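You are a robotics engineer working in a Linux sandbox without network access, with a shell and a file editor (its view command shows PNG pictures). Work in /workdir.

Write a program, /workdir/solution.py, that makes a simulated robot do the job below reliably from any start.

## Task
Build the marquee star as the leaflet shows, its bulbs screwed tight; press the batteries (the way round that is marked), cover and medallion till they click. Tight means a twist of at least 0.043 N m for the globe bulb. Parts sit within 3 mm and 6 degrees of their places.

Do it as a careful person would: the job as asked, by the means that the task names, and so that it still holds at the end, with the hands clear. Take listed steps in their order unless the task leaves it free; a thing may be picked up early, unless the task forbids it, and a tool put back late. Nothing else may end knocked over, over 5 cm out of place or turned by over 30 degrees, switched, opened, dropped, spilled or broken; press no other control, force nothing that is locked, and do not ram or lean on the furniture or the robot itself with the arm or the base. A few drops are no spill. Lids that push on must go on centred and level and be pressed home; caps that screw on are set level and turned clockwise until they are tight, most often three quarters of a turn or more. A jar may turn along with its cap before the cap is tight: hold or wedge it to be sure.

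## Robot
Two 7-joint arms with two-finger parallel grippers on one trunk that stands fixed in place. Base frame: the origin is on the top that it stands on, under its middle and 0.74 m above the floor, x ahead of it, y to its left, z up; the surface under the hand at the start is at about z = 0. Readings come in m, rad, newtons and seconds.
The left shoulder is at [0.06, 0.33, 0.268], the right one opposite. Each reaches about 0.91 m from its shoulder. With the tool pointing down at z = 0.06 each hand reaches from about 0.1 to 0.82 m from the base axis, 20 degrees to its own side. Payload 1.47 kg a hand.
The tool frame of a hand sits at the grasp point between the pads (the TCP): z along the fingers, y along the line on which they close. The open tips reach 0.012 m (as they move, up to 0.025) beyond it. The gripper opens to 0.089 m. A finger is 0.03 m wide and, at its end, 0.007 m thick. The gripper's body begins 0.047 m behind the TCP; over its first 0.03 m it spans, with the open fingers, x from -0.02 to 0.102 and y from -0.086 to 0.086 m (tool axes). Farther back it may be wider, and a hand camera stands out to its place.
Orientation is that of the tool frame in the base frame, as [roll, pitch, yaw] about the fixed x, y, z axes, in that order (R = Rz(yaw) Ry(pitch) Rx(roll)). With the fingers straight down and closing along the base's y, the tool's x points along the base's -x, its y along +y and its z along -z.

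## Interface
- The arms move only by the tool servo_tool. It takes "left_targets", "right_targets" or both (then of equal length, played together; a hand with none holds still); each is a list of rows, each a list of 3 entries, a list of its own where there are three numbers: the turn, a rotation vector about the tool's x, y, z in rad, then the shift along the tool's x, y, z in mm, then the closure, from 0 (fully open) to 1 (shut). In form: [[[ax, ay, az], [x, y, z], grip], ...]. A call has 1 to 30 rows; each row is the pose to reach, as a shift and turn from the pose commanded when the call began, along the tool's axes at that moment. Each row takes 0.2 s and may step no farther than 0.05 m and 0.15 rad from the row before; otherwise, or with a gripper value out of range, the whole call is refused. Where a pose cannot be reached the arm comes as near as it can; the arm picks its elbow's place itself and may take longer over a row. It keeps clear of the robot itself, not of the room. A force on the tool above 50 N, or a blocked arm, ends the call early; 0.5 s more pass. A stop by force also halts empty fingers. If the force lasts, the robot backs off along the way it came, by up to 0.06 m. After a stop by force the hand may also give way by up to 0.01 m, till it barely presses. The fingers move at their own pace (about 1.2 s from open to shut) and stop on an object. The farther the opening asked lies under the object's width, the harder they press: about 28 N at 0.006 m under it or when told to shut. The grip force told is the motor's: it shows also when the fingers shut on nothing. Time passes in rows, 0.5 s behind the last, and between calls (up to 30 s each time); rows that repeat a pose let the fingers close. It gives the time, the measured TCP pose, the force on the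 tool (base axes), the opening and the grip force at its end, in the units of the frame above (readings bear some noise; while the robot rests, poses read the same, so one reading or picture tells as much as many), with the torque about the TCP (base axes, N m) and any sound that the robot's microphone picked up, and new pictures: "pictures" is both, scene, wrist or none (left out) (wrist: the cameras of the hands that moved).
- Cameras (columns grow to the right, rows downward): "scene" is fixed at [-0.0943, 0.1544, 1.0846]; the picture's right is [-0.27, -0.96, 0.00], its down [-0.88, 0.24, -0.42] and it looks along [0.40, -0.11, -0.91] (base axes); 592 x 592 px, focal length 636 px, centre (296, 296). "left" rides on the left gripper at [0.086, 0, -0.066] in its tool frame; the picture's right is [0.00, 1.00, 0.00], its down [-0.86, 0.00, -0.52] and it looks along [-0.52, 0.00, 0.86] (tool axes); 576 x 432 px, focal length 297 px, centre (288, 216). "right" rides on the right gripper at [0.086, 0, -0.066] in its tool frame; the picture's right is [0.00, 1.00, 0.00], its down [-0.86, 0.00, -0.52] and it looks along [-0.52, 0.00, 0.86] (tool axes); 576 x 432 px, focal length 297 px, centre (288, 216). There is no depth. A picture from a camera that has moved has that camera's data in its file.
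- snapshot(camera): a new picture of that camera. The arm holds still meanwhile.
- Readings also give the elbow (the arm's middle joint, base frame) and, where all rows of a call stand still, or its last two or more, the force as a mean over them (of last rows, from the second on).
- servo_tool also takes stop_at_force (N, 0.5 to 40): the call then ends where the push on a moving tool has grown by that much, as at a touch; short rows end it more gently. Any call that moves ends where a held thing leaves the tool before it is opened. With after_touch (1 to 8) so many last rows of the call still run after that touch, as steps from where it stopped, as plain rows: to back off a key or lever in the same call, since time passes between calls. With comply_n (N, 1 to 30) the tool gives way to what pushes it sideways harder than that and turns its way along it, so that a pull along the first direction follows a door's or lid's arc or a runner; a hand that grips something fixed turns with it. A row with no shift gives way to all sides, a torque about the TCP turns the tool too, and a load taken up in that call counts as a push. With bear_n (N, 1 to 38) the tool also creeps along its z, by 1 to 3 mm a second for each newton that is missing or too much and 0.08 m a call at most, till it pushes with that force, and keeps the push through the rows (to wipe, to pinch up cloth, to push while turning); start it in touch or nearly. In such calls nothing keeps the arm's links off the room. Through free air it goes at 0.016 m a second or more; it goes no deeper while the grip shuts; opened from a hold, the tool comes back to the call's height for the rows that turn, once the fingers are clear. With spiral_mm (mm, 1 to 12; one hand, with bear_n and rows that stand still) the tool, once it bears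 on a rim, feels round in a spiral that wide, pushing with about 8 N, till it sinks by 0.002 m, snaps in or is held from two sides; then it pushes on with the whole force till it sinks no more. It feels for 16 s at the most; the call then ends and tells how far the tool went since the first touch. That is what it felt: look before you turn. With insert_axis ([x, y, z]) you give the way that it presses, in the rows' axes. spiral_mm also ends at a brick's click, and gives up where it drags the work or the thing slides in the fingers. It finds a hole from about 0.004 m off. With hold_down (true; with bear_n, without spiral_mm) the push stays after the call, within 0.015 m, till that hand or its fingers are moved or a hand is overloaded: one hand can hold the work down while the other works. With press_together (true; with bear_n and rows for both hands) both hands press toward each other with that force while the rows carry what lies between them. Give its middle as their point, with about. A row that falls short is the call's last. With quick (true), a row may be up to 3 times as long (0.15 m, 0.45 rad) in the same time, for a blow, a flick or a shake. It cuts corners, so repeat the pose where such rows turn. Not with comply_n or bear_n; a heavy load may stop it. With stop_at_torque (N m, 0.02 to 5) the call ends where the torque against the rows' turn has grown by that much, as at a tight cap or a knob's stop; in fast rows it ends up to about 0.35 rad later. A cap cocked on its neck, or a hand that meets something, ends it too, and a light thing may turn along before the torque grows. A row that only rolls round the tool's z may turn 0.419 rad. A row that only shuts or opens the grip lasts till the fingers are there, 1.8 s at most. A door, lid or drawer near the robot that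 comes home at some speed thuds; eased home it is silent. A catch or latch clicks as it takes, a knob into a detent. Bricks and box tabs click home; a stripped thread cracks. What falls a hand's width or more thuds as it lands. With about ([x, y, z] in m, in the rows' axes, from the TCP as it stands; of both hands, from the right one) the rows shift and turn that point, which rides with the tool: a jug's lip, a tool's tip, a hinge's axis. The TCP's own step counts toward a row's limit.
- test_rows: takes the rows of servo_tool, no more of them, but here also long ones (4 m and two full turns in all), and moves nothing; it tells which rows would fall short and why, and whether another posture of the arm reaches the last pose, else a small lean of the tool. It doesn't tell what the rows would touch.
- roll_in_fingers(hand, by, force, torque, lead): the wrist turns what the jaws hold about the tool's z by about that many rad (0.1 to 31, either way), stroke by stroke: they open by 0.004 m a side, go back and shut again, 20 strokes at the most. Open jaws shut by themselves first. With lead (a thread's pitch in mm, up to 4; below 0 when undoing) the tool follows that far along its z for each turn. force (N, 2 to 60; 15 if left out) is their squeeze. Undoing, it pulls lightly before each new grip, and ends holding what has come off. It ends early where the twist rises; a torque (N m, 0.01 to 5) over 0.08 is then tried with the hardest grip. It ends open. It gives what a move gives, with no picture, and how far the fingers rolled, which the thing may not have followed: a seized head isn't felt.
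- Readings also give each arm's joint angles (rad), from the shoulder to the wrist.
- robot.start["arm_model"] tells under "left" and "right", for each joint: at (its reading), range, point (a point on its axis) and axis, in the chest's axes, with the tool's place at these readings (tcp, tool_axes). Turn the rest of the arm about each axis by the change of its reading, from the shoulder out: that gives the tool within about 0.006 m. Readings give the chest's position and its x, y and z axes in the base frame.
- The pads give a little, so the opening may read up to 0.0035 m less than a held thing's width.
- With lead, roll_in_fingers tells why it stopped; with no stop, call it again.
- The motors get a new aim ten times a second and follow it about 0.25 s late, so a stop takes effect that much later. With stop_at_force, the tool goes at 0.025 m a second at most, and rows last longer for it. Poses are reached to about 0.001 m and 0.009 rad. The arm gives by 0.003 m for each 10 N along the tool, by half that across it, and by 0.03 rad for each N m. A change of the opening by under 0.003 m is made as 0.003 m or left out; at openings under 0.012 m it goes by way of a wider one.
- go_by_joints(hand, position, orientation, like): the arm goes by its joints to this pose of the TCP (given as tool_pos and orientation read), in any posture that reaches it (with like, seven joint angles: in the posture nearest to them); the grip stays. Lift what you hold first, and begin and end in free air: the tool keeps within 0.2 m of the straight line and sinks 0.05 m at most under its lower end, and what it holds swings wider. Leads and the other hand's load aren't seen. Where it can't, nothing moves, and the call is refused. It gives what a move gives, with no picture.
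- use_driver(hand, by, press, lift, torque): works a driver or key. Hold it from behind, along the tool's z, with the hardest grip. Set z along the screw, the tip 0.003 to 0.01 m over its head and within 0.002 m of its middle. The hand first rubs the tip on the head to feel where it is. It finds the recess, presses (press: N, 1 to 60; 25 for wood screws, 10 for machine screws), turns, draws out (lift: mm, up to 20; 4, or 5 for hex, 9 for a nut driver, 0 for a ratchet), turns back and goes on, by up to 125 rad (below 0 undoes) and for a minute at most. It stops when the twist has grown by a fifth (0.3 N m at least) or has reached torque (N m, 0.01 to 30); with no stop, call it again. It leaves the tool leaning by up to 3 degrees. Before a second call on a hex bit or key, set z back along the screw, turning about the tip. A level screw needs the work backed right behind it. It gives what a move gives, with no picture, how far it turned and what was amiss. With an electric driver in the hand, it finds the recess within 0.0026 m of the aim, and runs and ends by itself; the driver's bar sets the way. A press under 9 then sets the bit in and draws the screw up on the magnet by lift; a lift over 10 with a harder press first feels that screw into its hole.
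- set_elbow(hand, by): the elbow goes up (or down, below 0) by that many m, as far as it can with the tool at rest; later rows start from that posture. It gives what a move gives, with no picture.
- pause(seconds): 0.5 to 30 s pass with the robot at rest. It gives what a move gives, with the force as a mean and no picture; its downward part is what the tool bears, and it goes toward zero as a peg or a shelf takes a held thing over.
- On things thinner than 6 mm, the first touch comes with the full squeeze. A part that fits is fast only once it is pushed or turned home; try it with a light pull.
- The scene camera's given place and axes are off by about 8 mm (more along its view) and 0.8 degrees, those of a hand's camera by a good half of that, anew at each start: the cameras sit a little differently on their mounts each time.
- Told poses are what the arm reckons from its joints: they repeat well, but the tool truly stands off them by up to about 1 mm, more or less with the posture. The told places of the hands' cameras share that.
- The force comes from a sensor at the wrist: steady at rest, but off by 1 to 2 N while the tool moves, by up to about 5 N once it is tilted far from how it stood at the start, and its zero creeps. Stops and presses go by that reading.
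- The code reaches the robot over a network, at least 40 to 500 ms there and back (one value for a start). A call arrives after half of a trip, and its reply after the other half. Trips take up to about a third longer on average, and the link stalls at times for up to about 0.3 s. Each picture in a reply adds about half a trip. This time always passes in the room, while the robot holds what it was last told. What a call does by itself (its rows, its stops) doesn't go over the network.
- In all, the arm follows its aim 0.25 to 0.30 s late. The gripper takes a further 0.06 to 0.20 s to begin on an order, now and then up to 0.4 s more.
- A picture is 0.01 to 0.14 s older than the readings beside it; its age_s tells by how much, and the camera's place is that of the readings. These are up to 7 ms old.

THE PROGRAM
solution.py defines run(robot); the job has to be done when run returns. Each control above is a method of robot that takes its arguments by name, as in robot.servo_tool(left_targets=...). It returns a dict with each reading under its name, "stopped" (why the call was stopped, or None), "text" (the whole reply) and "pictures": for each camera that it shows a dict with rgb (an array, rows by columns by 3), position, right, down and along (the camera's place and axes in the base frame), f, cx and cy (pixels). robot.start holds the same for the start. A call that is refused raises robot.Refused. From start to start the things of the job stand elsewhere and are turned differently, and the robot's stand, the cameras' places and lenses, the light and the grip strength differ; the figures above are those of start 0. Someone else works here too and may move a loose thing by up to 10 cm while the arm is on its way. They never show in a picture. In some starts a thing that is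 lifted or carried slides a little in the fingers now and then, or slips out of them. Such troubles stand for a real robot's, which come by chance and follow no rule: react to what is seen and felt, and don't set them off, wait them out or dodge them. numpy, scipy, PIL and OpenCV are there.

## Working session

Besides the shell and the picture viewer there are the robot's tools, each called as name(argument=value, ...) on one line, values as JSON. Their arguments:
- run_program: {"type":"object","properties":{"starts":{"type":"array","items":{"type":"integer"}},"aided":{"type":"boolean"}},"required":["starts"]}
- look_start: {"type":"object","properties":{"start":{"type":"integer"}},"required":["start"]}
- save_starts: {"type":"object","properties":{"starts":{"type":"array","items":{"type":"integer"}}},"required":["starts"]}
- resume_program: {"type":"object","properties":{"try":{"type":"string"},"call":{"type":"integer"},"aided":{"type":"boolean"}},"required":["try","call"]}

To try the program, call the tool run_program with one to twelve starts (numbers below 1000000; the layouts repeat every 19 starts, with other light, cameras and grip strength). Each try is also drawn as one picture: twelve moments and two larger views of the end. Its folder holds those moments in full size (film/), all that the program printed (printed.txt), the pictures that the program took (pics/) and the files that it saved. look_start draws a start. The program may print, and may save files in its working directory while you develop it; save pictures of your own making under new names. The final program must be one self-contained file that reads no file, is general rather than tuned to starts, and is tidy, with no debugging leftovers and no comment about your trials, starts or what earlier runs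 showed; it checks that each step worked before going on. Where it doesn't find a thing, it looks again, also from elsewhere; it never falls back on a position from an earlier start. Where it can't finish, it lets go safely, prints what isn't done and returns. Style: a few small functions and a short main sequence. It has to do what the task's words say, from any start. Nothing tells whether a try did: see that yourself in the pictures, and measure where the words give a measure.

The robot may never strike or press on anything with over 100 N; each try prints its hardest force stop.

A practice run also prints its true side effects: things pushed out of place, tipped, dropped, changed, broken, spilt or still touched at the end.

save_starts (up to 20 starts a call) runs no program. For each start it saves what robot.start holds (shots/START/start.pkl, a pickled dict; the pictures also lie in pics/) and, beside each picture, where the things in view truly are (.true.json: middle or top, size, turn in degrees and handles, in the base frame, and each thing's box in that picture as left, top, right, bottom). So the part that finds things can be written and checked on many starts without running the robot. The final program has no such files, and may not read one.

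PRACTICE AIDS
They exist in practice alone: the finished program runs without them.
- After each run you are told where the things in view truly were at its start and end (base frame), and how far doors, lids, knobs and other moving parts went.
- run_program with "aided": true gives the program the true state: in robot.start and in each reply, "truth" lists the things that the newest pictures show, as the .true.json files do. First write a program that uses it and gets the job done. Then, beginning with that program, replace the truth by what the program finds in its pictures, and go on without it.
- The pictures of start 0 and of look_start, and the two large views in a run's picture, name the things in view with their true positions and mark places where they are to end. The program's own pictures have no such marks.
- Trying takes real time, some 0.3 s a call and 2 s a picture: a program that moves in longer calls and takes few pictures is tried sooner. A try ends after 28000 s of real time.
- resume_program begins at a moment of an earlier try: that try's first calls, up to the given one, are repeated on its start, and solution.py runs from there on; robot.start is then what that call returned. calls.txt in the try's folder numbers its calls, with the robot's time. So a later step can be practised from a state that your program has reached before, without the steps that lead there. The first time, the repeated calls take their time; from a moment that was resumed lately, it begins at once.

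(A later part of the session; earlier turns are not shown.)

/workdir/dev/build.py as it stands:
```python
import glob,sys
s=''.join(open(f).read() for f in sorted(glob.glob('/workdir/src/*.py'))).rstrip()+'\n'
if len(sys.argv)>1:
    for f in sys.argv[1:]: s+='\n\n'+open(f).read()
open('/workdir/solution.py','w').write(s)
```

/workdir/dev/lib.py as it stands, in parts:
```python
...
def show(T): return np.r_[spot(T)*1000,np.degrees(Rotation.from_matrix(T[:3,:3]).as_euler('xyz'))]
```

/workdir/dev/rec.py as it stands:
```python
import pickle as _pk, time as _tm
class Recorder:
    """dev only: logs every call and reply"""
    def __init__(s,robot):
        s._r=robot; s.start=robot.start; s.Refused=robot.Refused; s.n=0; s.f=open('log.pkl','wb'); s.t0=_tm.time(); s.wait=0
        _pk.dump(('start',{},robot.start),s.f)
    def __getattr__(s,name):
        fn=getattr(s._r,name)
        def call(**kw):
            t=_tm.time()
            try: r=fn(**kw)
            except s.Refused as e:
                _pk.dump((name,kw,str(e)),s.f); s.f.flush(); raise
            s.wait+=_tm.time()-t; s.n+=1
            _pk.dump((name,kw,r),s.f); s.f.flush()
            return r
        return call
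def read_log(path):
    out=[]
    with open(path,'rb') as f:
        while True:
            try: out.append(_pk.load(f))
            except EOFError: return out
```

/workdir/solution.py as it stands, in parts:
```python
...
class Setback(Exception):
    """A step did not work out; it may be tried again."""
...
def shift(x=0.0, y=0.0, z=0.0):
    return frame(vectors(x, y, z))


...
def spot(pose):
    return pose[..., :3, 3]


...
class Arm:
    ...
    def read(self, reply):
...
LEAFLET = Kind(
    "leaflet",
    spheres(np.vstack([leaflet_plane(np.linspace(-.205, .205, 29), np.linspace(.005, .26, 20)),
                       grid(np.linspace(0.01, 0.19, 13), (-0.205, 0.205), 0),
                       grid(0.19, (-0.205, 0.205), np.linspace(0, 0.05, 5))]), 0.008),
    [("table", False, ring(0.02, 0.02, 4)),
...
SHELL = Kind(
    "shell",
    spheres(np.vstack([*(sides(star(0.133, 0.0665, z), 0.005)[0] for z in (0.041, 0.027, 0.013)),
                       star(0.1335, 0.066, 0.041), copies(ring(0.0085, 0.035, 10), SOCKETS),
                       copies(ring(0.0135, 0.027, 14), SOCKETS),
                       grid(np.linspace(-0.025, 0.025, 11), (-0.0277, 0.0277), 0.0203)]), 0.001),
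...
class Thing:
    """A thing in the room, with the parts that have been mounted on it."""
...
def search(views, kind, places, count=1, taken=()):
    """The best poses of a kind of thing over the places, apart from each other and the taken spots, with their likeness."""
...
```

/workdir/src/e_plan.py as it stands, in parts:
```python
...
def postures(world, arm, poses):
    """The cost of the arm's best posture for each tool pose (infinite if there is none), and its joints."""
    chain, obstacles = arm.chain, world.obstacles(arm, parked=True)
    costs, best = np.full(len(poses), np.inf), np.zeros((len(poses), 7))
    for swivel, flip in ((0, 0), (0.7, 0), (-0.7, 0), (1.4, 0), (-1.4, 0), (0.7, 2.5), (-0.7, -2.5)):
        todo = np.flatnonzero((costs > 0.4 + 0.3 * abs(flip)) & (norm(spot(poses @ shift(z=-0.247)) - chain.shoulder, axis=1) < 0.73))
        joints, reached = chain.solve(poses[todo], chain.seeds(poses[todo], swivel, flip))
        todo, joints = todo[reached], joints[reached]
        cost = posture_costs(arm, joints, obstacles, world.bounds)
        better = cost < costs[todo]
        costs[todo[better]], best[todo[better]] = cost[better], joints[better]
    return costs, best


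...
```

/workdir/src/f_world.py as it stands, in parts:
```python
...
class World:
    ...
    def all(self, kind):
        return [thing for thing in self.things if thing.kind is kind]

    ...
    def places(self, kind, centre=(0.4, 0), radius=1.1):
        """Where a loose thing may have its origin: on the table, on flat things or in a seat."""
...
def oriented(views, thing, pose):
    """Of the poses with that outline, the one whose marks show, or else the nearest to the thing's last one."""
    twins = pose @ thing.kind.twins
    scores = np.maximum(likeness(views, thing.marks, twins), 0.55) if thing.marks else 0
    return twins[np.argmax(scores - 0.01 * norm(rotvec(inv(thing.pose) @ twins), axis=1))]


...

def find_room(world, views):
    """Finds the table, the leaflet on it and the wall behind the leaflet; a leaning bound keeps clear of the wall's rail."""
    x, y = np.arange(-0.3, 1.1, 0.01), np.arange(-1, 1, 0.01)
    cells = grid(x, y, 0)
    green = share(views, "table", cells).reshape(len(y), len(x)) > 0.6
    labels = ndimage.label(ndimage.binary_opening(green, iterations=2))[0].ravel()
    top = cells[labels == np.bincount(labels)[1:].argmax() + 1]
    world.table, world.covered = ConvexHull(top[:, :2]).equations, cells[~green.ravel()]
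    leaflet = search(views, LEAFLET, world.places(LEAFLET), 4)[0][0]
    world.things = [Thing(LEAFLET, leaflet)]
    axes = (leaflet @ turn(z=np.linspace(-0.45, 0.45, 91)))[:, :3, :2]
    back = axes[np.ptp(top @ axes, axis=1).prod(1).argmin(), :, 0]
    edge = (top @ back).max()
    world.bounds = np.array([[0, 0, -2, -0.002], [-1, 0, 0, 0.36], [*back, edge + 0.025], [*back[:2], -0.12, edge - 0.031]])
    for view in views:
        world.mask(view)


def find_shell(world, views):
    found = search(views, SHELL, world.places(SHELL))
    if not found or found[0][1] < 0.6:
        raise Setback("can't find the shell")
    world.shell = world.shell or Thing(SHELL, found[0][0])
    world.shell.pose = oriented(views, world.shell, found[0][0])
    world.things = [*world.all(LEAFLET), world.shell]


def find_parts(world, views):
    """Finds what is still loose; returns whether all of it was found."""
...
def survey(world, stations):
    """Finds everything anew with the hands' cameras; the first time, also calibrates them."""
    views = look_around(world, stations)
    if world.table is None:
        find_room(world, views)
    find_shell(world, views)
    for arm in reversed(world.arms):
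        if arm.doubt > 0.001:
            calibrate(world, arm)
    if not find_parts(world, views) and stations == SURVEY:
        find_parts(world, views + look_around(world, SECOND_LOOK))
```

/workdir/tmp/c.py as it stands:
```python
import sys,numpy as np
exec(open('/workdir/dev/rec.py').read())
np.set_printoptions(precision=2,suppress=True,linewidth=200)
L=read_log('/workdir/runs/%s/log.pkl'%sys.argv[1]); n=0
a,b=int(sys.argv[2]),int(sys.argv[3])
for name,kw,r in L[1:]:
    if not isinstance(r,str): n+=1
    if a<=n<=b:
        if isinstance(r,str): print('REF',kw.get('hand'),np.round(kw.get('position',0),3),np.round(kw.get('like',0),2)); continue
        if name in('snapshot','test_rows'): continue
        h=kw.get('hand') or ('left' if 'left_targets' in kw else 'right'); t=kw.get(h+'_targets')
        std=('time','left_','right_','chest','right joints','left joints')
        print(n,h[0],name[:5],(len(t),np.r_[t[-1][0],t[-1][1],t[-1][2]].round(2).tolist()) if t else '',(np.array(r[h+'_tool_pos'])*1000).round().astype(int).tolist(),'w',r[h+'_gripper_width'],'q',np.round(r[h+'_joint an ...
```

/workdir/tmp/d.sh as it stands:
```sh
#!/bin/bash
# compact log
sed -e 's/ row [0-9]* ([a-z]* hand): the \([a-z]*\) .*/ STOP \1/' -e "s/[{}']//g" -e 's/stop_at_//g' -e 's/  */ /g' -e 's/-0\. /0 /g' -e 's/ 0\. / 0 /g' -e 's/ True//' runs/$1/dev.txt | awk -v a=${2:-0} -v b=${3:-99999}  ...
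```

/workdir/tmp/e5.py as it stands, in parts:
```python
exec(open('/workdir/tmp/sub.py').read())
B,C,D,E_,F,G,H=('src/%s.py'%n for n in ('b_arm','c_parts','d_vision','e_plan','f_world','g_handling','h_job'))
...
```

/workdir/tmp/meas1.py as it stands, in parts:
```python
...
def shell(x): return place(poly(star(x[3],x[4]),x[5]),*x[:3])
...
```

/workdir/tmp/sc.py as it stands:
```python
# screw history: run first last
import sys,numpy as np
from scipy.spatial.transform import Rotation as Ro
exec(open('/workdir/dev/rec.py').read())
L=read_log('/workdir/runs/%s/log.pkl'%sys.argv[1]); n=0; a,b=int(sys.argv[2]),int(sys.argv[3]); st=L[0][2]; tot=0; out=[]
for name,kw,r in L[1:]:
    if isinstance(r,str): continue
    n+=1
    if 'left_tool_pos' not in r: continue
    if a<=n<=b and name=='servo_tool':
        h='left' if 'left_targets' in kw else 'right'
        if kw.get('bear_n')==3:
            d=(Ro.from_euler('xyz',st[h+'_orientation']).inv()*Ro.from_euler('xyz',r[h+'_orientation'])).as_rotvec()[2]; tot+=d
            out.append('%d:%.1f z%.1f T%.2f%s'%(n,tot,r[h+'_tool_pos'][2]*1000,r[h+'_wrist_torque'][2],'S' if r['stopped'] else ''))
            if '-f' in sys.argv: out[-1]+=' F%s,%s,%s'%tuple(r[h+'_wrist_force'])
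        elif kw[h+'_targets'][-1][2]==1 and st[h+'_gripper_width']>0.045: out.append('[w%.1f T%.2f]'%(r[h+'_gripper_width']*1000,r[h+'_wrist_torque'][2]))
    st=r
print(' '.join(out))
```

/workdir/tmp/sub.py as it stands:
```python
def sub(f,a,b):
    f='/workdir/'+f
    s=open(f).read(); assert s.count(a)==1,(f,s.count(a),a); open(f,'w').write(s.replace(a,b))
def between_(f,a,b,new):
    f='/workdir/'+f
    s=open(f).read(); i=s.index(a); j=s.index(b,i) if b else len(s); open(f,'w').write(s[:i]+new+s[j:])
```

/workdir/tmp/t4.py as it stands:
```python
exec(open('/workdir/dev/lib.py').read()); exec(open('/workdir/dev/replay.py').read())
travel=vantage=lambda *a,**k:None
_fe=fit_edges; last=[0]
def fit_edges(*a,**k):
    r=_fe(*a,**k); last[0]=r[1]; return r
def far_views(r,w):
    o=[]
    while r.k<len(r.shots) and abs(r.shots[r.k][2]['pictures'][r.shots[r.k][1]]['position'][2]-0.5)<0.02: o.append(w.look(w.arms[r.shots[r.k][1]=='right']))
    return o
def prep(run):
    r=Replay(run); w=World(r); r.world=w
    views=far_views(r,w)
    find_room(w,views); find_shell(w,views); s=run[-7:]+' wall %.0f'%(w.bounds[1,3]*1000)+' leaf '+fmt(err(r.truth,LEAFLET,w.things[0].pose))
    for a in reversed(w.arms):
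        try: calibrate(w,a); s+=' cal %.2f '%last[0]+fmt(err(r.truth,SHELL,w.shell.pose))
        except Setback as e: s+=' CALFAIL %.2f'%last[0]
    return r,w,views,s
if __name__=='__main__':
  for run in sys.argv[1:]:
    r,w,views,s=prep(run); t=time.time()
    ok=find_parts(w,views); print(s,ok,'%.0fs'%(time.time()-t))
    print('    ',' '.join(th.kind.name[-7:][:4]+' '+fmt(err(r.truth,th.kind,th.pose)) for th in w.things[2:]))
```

```bash
cd /workdir && cat runs/021_*/dev.txt | grep -o "heard: .*" | sort | uniq -c; bash tmp/d.sh 021_start72 115 330 | grep -vE "STOP force|REFUSED" | cut -c1-140; python tmp/sc.py 021_start72 900 990
```

```text
     48 heard: snap
117 234 r bear_n: 10 z 43.7 w 0.0 F -1.2 -2.9 9.6 Tz 0.01 q7 2.72 heard: snap
117 234 MOUNTED battery
118 236 == fit_cover
118 236 == inspect
122 247 see cover sup 0.93 [ 90. 198.8 0 0. 0 30.6] moved 0.6 err nan/nan/nan
122 247 choose inf cover [ 90. 198.8 0 ] (left, tilt 14) 0.3s
134 273 SHORT left hand would fall short: row 29 (row 29: the arm would meet the robots body; short by 0.01 m and 0.017 rad; another posture
145 325 SHORT left hand would fall short: row 1, 2, 3, 4, 5, 6 (row 1: the arm would meet the robots body; short by 0.006 m and 0.0 rad; no 
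145 325 NO TRAVEL left [ 88.1 197.7 29.6 -180. 14.3 -149.4] 1
145 325 choose inf cover [ 90. 198.8 0 ] (left, tilt 14) 0.3s
160 358 SHORT left hand would fall short: row 11, 12, 13, 14, 15, 16, 17, 18, 19, 20, 21, 22, 23, 24, 25, 26, 27, 28, 29, 30 (row 11: the ar
170 408 SHORT left hand would fall short: row 3, 4, 5, 6 (row 3: the arm would meet the robots body; short by 0.01 m and 0.0 rad; no clear p
170 408 NO TRAVEL left [ 88.1 197.7 29.6 180. -14.3 30.6] 2
170 408 choose inf cover [ 90. 198.8 0 ] (left, tilt 40) 2.7s
180 434 see cover sup 0.58 [ 90.9 199.6 0 0. 0 30.4] moved 1.2 err nan/nan/nan
180 434 choose inf cover [ 90.9 199.6 0 ] (left, tilt 40) 1.6s
185 444 see cover sup 0.52 [ 90.6 198.9 0 0. 0 29.8] moved 0.8 err nan/nan/nan
186 447 gripped w 57.7
188 450 NO TRAVEL left [280.6 217.1 43.4 180. -40.3 90.8] 3
188 450 NO TRAVEL left [280.6 221.7 43.4 180. -40.3 -89.2] 4
188 450 SETBACK in fit_cover : the left arm cant get there
188 450 == clear_hands
189 484 == put_away
196 529 lower: over seat 1.1 off [ 1.5 0.1 1.1 0 0 0 ] aim-pose [ 0.7 0.4 -0.4 0 -0.1 0 ]
199 534 == survey
242 604 parts leaflet 482 289 0; shell 284 216 0; face 263 531 0; holder 325 -51 0; battery rest 183 23 0; cover 119 -90 0; medallion 168 -2
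242 604 == fit_cover
242 604 == inspect
248 644 see cover sup 0.69 [120.1 -90.1 0 0. 0 0.4] moved 0.9 err nan/nan/nan
248 644 choose inf cover [120.1 -90.1 0 ] (left, tilt 14) 0.2s
254 654 see cover sup 0.92 [119.6 -89.5 0 0. 0 0.4] moved 0.8 err nan/nan/nan
254 654 choose inf cover [119.6 -89.5 0 ] (left, tilt 14) 0.1s
259 662 see cover sup 0.97 [119.2 -89.7 0 0. 0 0.4] moved 0.4 err nan/nan/nan
260 666 gripped w 57.7
265 673 hold cover sup 0.90 change [ 4.1 0.7 4.6 -0.9 -1.6 -0.4] err nan/nan/nan
265 673 see shell sup 0.99 [281.4 219.1 0 0. 0 0 ] moved 3.7 err nan/nan/nan
268 683 hold cover sup 0.82 change [-0.8 0.4 0.6 0 -0.3 -0.2] err nan/nan/nan
268 683 see shell sup 0.60 [281.6 219.7 0 0. 0 -0.1] moved 0.6 err nan/nan/nan
270 688 lower: over seat 9.8 off [-0.6 0 9.8 -0.2 0.1 -0.2] aim-pose [-0.4 0.2 -0.6 0.1 0.1 0 ]
273 692 lower: over seat 11.5 off [-0.3 -0.1 11.5 0.5 0.4 0.4] aim-pose [ 0 0. 0 0 0 0.]
276 697 lower: over seat 7.2 off [ 0.6 0.5 7.2 0.3 -0.1 0 ] aim-pose [0. 0 0. 0 0. 0.]
279 702 lower: over seat 11.6 off [ 0.4 -0.2 11.6 -0.2 0.1 -0.2] aim-pose [ 0 0. 0 0. 0 -0.]
282 706 lower: over seat 11.4 off [ 0.8 -0.1 11.4 -0.2 0.1 0.3] aim-pose [ 0 0. 0 0. 0 0.]
285 711 lower: over seat 7.3 off [ 0.6 -0.1 7.3 0.3 -0.1 0 ] aim-pose [ 0 0. 0 0 0 0.]
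290 715 hold cover sup 0.92 change [-0.1 -0.5 -0.2 -0.1 -0.5 0.2] err nan/nan/nan
290 715 see shell sup 1.00 [281.2 219.4 0 0. 0 -0.2] moved 0.5 err nan/nan/nan
293 722 hold cover sup 0.85 change [-0.2 0.3 -0.2 -0.1 0 0 ] err nan/nan/nan
293 722 see shell sup 0.60 [281.6 219.7 0 0. 0 -0.2] moved 0.5 err nan/nan/nan
295 727 lower: over seat 3.6 off [-0.4 -0.2 3.6 -0.3 0.1 0.3] aim-pose [-0.3 0.7 0 -0.2 0.2 0.2]
298 731 lower: over seat 11.7 off [ 0.5 0.5 11.7 0.3 0.4 -0.2] aim-pose [0. 0 0. 0 0. 0.]
301 737 lower: over seat 4.2 off [ 0.1 -0.2 4.2 -0.3 -0.1 0.5] aim-pose [ 0 0. 0 0 0 -0.]
304 742 lower: over seat 11.9 off [ 0.5 0.2 11.9 0.3 0 -0.1] aim-pose [ 0 0. 0 0 0 0.]
307 746 lower: over seat 10.2 off [-0.7 0.3 10.2 0.3 0.1 -0.1] aim-pose [ 0 0. 0 0. 0 -0.]
310 752 lower: over seat -0.1 off [0 -0.1 -0.1 -0.2 -0.1 -0.1] aim-pose [ 0 0. 0 0 0 0.]
320 768 see shell sup 1.00 [279.7 219.8 0 0. 0 -0.2] moved 1.9 err nan/nan/nan
322 775 MOUNTED cover
323 776 == fit_face
323 776 choose inf face [263. 531. 0.] (left, tilt 0) 1.0s
931:1.6 z82.3 T0.02S [w39.1 T0.02] 936:1.8 z80.5 T0.02 937:1.9 z80.5 T0.02 938:2.0 z80.4 T0.03 939:2.2 z80.3 T0.01 940:2.3 z80.3 T0.02 941:2.5 z80.2 T0.02 942:2.6 z80.2 T0.02 943:2.7 z80.1 T0.02 944:2.9 z79.9 T0.02 945:3.0 z79.9 T0.02 946:3.2 z79.8 T0.01 947:3.3 z79.7 T0.02 948:3.4 z79.7 T0.02 949:3.6 z79.6 T0.01 950:3.7 z79.6 T0.02 951:3.9 z79.5 T0.02 952:4.0 z79.4 T0.01 953:4.1 z79.4 T0.02 954:4.3 z79.3 T0.01 955:4.4 z79.3 T0.02 956:4.6 z79.2 T0.03 957:4.7 z79.1 T0.02 958:4.8 z79.1 T0.02 959:5.0 z79.0 T0.02 960:5.1 z79.0 T0.02 961:5.3 z78.9 T0.02 962:5.4 z78.8 T0.01 963:5.5 z78.8 T0.02 964:5.7 z78.9 T0.02 965:5.8 z78.9 T0.02 966:6.0 z78.8 T0.02 967:6.1 z78.7 T0.02 [w39.1 T0.02] 972:6.2 z79.3 T0.02 973:6.4 z79.2 T0.03 974:6.5 z79.2 T0.02 975:6.7 z79.1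 T0.01 976:6.8 z79.1 T0.02 977:6.9 z79.0 T0.03 978:7.1 z78.9 T0.02 979:7.2 z78.9 T0.02 980:7.4 z78.9 T0.02 981:7.5 z78.8 T0.02 982:7.7 z78.8 T0.02 983:7.8 z78.7 T0.02 984:7.9 z78.7 T0.02 985:8.1 z78.6 T0.02 986:8.2 z78.5 T0.01 987:8.4 z78.5 T0.02 988:8.5 z78.4 T0.02 989:8.6 z78.2 T0.03 990:8.8 z78.2 T0.02
```

```bash
cd /workdir && python tmp/c.py 021_start72 308 323 | cut -c1-260; grep -h -A1 -B3 "MOUNTED cover" runs/021_start{56,57,64,65}/dev.txt | grep -E "stop_at|bear" | cut -c1-100
```

```text
308 l servo (1, [0.0, -0.0, 0.0, -1.61, -0.12, -7.67, 1.0]) [282, 221, 64] w 0.0577 q [0.53, -0.36, 0.04, 2.93, -0.27, 0.69, -0.8]
309 l servo (1, [0.0, 0.0, -0.0, 3.05, 1.89, 2.66, 1.0]) [280, 219, 61] w 0.0577 q [0.54, -0.36, 0.05, 2.94, -0.26, 0.68, -0.79]
310 l servo (15, [0.0, -0.0, 0.0, 4.51, 0.33, 21.53, 1.0]) [280, 219, 45] w 0.0577 q [0.52, -0.29, 0.06, 2.95, -0.3, 0.6, -0.76] stopped in row 13 (left hand): the force on the tool changed by as much as was asked; the commanded pose now lies on the row's line
311 l servo (1, [0.0, 0.0, 0.0, -0.0, -0.0, 0.0, 0.26]) [280, 219, 45] w 0.0661 q [0.52, -0.29, 0.06, 2.95, -0.3, 0.6, -0.76]
312 l servo (3, [-0.0, 0.0, 0.0, -12.31, -0.89, -58.72, 0.26]) [280, 220, 105] w 0.0661 q [0.56, -0.52, 0.04, 2.9, -0.21, 0.88, -0.85]
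313 r servo (1, [0.0, -0.0, 0.0, 0.0, -0.0, 0.0, 1.0]) [511, -112, 822] w 0.0 q [0.36, 0.01, 0.09, 0.78, -0.01, 1.21, -1.81]
314 l go_by  [507, 92, 461] w 0.0661 q [0.52, -0.26, 0.0, 1.85, -0.11, 1.04, -0.85]
315 l go_by  [511, 113, 821] w 0.0661 q [0.47, 0.0, -0.02, 0.8, -0.0, 1.2, -0.84]
316 r go_by  [359, -37, 316] w 0.0 q [0.75, -0.2, 0.02, 2.0, 0.0, 1.34, -1.09]
317 r go_by  [282, 220, 150] w 0.0 q [1.2, 0.48, -0.01, 1.61, 0.0, 1.04, -0.38]
318 r go_by  [282, 220, 110] w 0.0 q [1.19, 0.53, -0.0, 1.66, 0.0, 0.95, -0.37]
321 r servo (2, [0.0, -0.0, -0.0, 0.14, -1.86, 48.0, 1.0]) [281, 220, 63] w 0.0 q [1.19, 0.6, 0.0, 1.7, -0.0, 0.84, -0.37]
322 r servo (14, [-0.0, -0.0, 0.0, 0.0, 0.0, 20.0, 1.0]) [280, 221, 50] w 0.0 q [1.19, 0.62, 0.0, 1.7, -0.0, 0.82, -0.37] heard: snap stopped in row 12 (right hand): the force on the tool changed by as much as was asked; the commanded pose now lies on the row'
323 r servo (3, [-0.0, 0.0, 0.0, -0.0, 0.0, -70.0, 1.0]) [280, 220, 120] w 0.0 q [1.18, 0.52, 0.02, 1.66, -0.01, 0.96, -0.36]
340  520     r {'stop_at_force': 3} z 50.0 w 0.0 F -0.1 -0.1 0.1 Tz 0.0 q7 -0.55 row 12 (right hand)
341  522     r {'bear_n': 10} z 48.4 w 0.0 F -3.0 -3.5 10.5 Tz 0.0 q7 -0.55  heard: snap
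152  244     l {'stop_at_force': 3} z 50.4 w 0.0 F -0.2 -0.9 1.0 Tz 0.02 q7 2.09 row 11 (left hand):
153  247     l {'bear_n': 10} z 50.2 w 0.0 F -1.8 0.8 9.7 Tz 0.03 q7 2.09 
154  249     l {'bear_n': 16} z 49.1 w 0.0 F -4.5 0.8 15.9 Tz 0.02 q7 2.09  heard: snap
159  250     l {'stop_at_force': 3} z 50.5 w 0.0 F -0.4 -0.5 0.3 Tz 0.0 q7 1.93 row 11 (left hand): 
160  253     l {'bear_n': 10} z 49.2 w 0.0 F -5.0 1.0 11.1 Tz -0.01 q7 1.93  heard: snap
146  216     l {'stop_at_force': 3} z 49.3 w 0.0 F 0.3 -0.3 0.7 Tz 0.04 q7 -1.05 row 12 (left hand):
147  219     l {'bear_n': 10} z 47.5 w 0.0 F -1.9 2.6 10.4 Tz 0.02 q7 -1.04  heard: snap
```

```bash
cd /workdir && export OMP_NUM_THREADS=1 OPENBLAS_NUM_THREADS=1 && python dev/build.py && wc -l solution.py && cat src/a_geometry.py && sed -n 198,230p src/c_parts.py && grep -nE "open\(|pickle|truth|print\(|import |TODO|debug|start [0-9]" solution.py; awk 'length>130' solution.py | wc -l; python -m pyflakes solution.py 2>&1 | head; python - <<'E'
import ast,re
s=open('/workdir/solution.py').read(); t=ast.parse(s)
names=[n.name for n in ast.walk(t) if isinstance(n,(ast.FunctionDef,ast.ClassDef))]+[x.id for n in t.body if isinstance(n,ast.Assign) for y in n.targets for x in ast.walk(y) if isinstance(x,ast.Name)]+[a.asname or a.name for n in t.body if isinstance(n,(ast.Import,ast.ImportFrom)) for a in n.names]
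print('unused',[n for n in names if len(re.findall(r'\b'+re.escape(n)+r'\b',s))<2])
print(sorted([(n.end_lineno-n.lineno+1,n.name) for n in ast.walk(t) if isinstance(n,ast.FunctionDef)])[-6:])
E
```

```text
1683 solution.py
"""Builds the marquee star: batteries, cover, face, five bulbs, medallion.

Lengths are in metres and angles in radians. A pose is a 4 x 4 matrix; most functions take stacks of them.
"""
from contextlib import suppress
from dataclasses import dataclass, field, replace
from itertools import islice, product

import cv2
import numpy as np
from numpy.linalg import inv, norm
from scipy import ndimage
from scipy.spatial import ConvexHull, KDTree
from scipy.spatial.distance import cdist
from scipy.spatial.transform import Rotation


class Setback(Exception):
    """A step did not work out; it may be tried again."""


# ---------------------------------------------------------------- geometry

def vectors(x=0.0, y=0.0, z=0.0):
    return np.stack(np.broadcast_arrays(x, y, z), -1).astype(float)


def frame(position=(0, 0, 0), rotvec=(0, 0, 0)):
    position, rotvec = np.broadcast_arrays(np.asarray(position, float), np.asarray(rotvec, float))
    pose = np.zeros(position.shape[:-1] + (4, 4))
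    pose[..., :3, :3] = Rotation.from_rotvec(np.array(rotvec).reshape(-1, 3)).as_matrix().reshape(pose[..., :3, :3].shape)
    pose[..., :3, 3] = position
    pose[..., 3, 3] = 1
    return pose


def shift(x=0.0, y=0.0, z=0.0):
    return frame(vectors(x, y, z))


def turn(x=0.0, y=0.0, z=0.0):
    return frame(rotvec=vectors(x, y, z))


def spot(pose):
    return pose[..., :3, 3]


def rotvec(pose):
    return Rotation.from_matrix(pose[..., :3, :3]).as_rotvec()


def heading(pose):
    return np.arctan2(pose[..., 1, 0], pose[..., 0, 0])


def slant(pose):
    """How far the pose's z is from pointing straight down."""
    return np.arccos(np.clip(-pose[..., 2, 2], -1, 1))


def apply(pose, points):
    return points @ np.swapaxes(pose[..., :3, :3], -1, -2) + pose[..., None, :3, 3]


def combine(*stacks):
    """Every product of one pose from each stack."""
    poses = np.eye(4)[None]
    for stack in stacks:
        poses = (poses[:, None] @ np.reshape(stack, (-1, 4, 4))).reshape(-1, 4, 4)
    return poses


def between(start, goal, count):
    """Poses at even steps on the straight way to the goal."""
    step, parts = inv(start) @ goal, np.arange(1, count + 1)[:, None] / count
    return start @ frame(parts * spot(step), parts * rotvec(step))


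def apart(pose, others, lever=0.03):
    """The distance between poses, with a turn counted at the end of a lever."""
    step = inv(pose) @ others
    return np.hypot(norm(spot(step), axis=-1), lever * norm(rotvec(step), axis=-1))


def unit(vector):
    return vector / np.maximum(norm(vector, axis=-1, keepdims=True), 1e-12)


def aimed(pose, direction):
    """The pose, turned the shortest way until its z has that direction."""
    local = direction @ pose[:3, :3]
    return pose @ frame(rotvec=unit(np.cross((0, 0, 1), local)) * np.arccos(np.clip(local[2], -1, 1)))


def level(pose, height):
    return shift(*spot(pose)[:2], height) @ turn(z=heading(pose))


def around(count):
    return np.arange(count) * 2 * np.pi / count


def ring(radius, z, count=24):
    return vectors(radius * np.cos(around(count)), radius * np.sin(around(count)), z)


def star(outer, inner, z):
    return ring(np.array([outer, inner] * 5), z, 10)


def rectangle(half_x, half_y, z):
    return vectors(half_x * np.array([1, -1, -1, 1]), half_y * np.array([1, 1, -1, -1]), z)


def grid(x, y, z):
    return vectors(*np.meshgrid(x, y, z)).reshape(-1, 3)


def sheet(half_x, half_y, z, step=0.006):
    return grid(*(np.linspace(-half, half, int(2 * half / step) + 2) for half in (half_x, half_y)), z)


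def sides(corners, step):
    """Points along a closed polygon, and its direction at each."""
    points, directions = [], []
    for start, end in zip(corners, np.roll(corners, -1, 0)):
        count = max(1, round(norm(end - start) / step))
        points.append(start + np.outer((np.arange(count) + 0.5) / count, end - start))
        directions.append(np.tile(unit(end - start), (count, 1)))
    return np.vstack(points), np.vstack(directions)


def spheres(points, radius=0.0):
    return np.c_[points, np.broadcast_to(radius, len(points))]


    def solid(self):
        return spheres(apply(self.pose, self.shape[:, :3]), self.shape[:, 3])

    def has_left(self, pose):
        return abs(self.solid() - Thing(self.kind, pose).solid()).max() > 0.005

    def mount(self, kind, seat):
        self.parts.append((kind, seat))
        self.shape = np.vstack([self.shape, Thing(kind, seat).solid()])
        self.marks = [(kind.badge[0], True, apply(seat, kind.badge[1])) for seat in self.seats(kind) if kind.badge]

    def seats(self, kind):
        return [seat for mounted, seat in self.parts if mounted is kind]


5:from contextlib import suppress
6:from dataclasses import dataclass, field, replace
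7:from itertools import islice, product
9:import cv2
10:import numpy as np
11:from numpy.linalg import inv, norm
12:from scipy import ndimage
13:from scipy.spatial import ConvexHull, KDTree
14:from scipy.spatial.distance import cdist
15:from scipy.spatial.transform import Rotation
1678:            print("Setback:", trouble)
1683:    print("Not done:", ", ".join(kind.name for kind in still_to_do(world)) or "nothing")
1
python3.13: No module named pyflakes
unused ['run']
[(21, 'line_up'), (21, 'screw_tight'), (22, 'best_grip'), (22, 'edges'), (22, 'press_home'), (23, 'fit_edges')]
```

```bash
cd /workdir && export OMP_NUM_THREADS=1 OPENBLAS_NUM_THREADS=1 && python - <<'E'
exec(open('/workdir/tmp/sub.py').read())
sub('src/f_world.py','''def find_room(world, views):''','''def find_one(world, views, kind):
    found = search(views, kind, world.places(kind), 4)
    if not found or found[0][1] < 0.6:
        raise Setback(f"can't find the {kind.name}")
    return found[0][0]


def find_room(world, views):''')
sub('src/f_world.py','leaflet = search(views, LEAFLET, world.places(LEAFLET), 4)[0][0]','leaflet = find_one(world, views, LEAFLET)')
sub('src/f_world.py','''    found = search(views, SHELL, world.places(SHELL))
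    if not found or found[0][1] < 0.6:
        raise Setback("can't find the shell")
    world.shell = world.shell or Thing(SHELL, found[0][0])
    world.shell.pose = oriented(views, world.shell, found[0][0])
''','''    pose = find_one(world, views, SHELL)
    world.shell = world.shell or Thing(SHELL, pose)
    world.shell.pose = oriented(views, world.shell, pose)
''')
sub('src/f_world.py','''    if world.table is None:
''','''    if not world.all(LEAFLET):
''')
E
python dev/build.py && awk 'length>130 {print FILENAME": "FNR": "$0}' solution.py
cat > tmp/lf3.py <<'E'
exec(open('/workdir/tmp/t4.py').read().split("if __name__")[0])
for run in sorted(glob.glob('runs/021_*'))[int(sys.argv[1])::2]:
    r,w,views,s=prep(run); ok=find_parts(w,views); print(run[-7:],show(w.shell.pose)[[0,1,5]],ok,len(w.things),flush=True)
E
(timeout 560 python tmp/lf3.py 0 > tmp/a.txt & timeout 560 python tmp/lf3.py 1 > tmp/b.txt; wait); cat tmp/a.txt tmp/b.txt
```

```text
solution.py: 846:         todo = np.flatnonzero((costs > 0.4 + 0.3 * abs(flip)) & (norm(spot(poses @ shift(z=-0.247)) - chain.shoulder, axis=1) < 0.73))
start56 [357.  124.8  -1.2] True 14
start58 [ 282.9 -149.8   -1.4] True 14
start60 [507.6  84.3  12.8] True 14
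start62 [294.9 230.5 -15.2] True 14
start64 [345.4 239.    2.6] True 14
start68 [301.2 227.1   3.9] True 14
start57 [331.9 170.1  -0.3] True 14
start59 [294.3 238.4  98.5] True 14
start61 [198.6 148.2 -93. ] True 14
start63 [335.3 161.2  -0. ] True 14
start65 [340.  176.    1.6] True 14
start72 [280.9 219.   -0.2] True 14
```

```bash
cd /workdir && export OMP_NUM_THREADS=1 OPENBLAS_NUM_THREADS=1 && python - <<'E'
exec(open('/workdir/tmp/sub.py').read())
sub('src/e_plan.py','''    for swivel, flip in ((0, 0), (0.7, 0)''','''    near = norm(spot(poses @ shift(z=-0.247)) - chain.shoulder, axis=1) < 0.73
    for swivel, flip in ((0, 0), (0.7, 0)''')
sub('src/e_plan.py','''(costs > 0.4 + 0.3 * abs(flip)) & (norm(spot(poses @ shift(z=-0.247)) - chain.shoulder, axis=1) < 0.73))''','''near & (costs > 0.4 + 0.3 * abs(flip)))''')
E
python dev/build.py && timeout 300 python tmp/dry.py 9 | sed -e 's/\[[0-9.+]*\]//g' | cut -c1-300; grep -c "_log\|Recorder" solution.py; md5sum solution.py; cp solution.py tmp/final_a.py
```

```text
9 OK 78s 578 BAl0 >0 | BAl0 >0 | COr0 >0 | FAl0 >0 | BUr0 .7 | BUl29 >43 BUr0 .7 | SHIFT3.5 BUl0 >0 BUr40* >36 BUr0 .7 | SHIFT3.5 BUl14 >35 BUl54 >28 BUr0 .7 | SHIFT3.5 BUl0 >10 BUr55* >28 BUr0 .7 | MEr0 >0 | 
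0
2d090dee852bae3634aaeb651dcc98e9  solution.py
```

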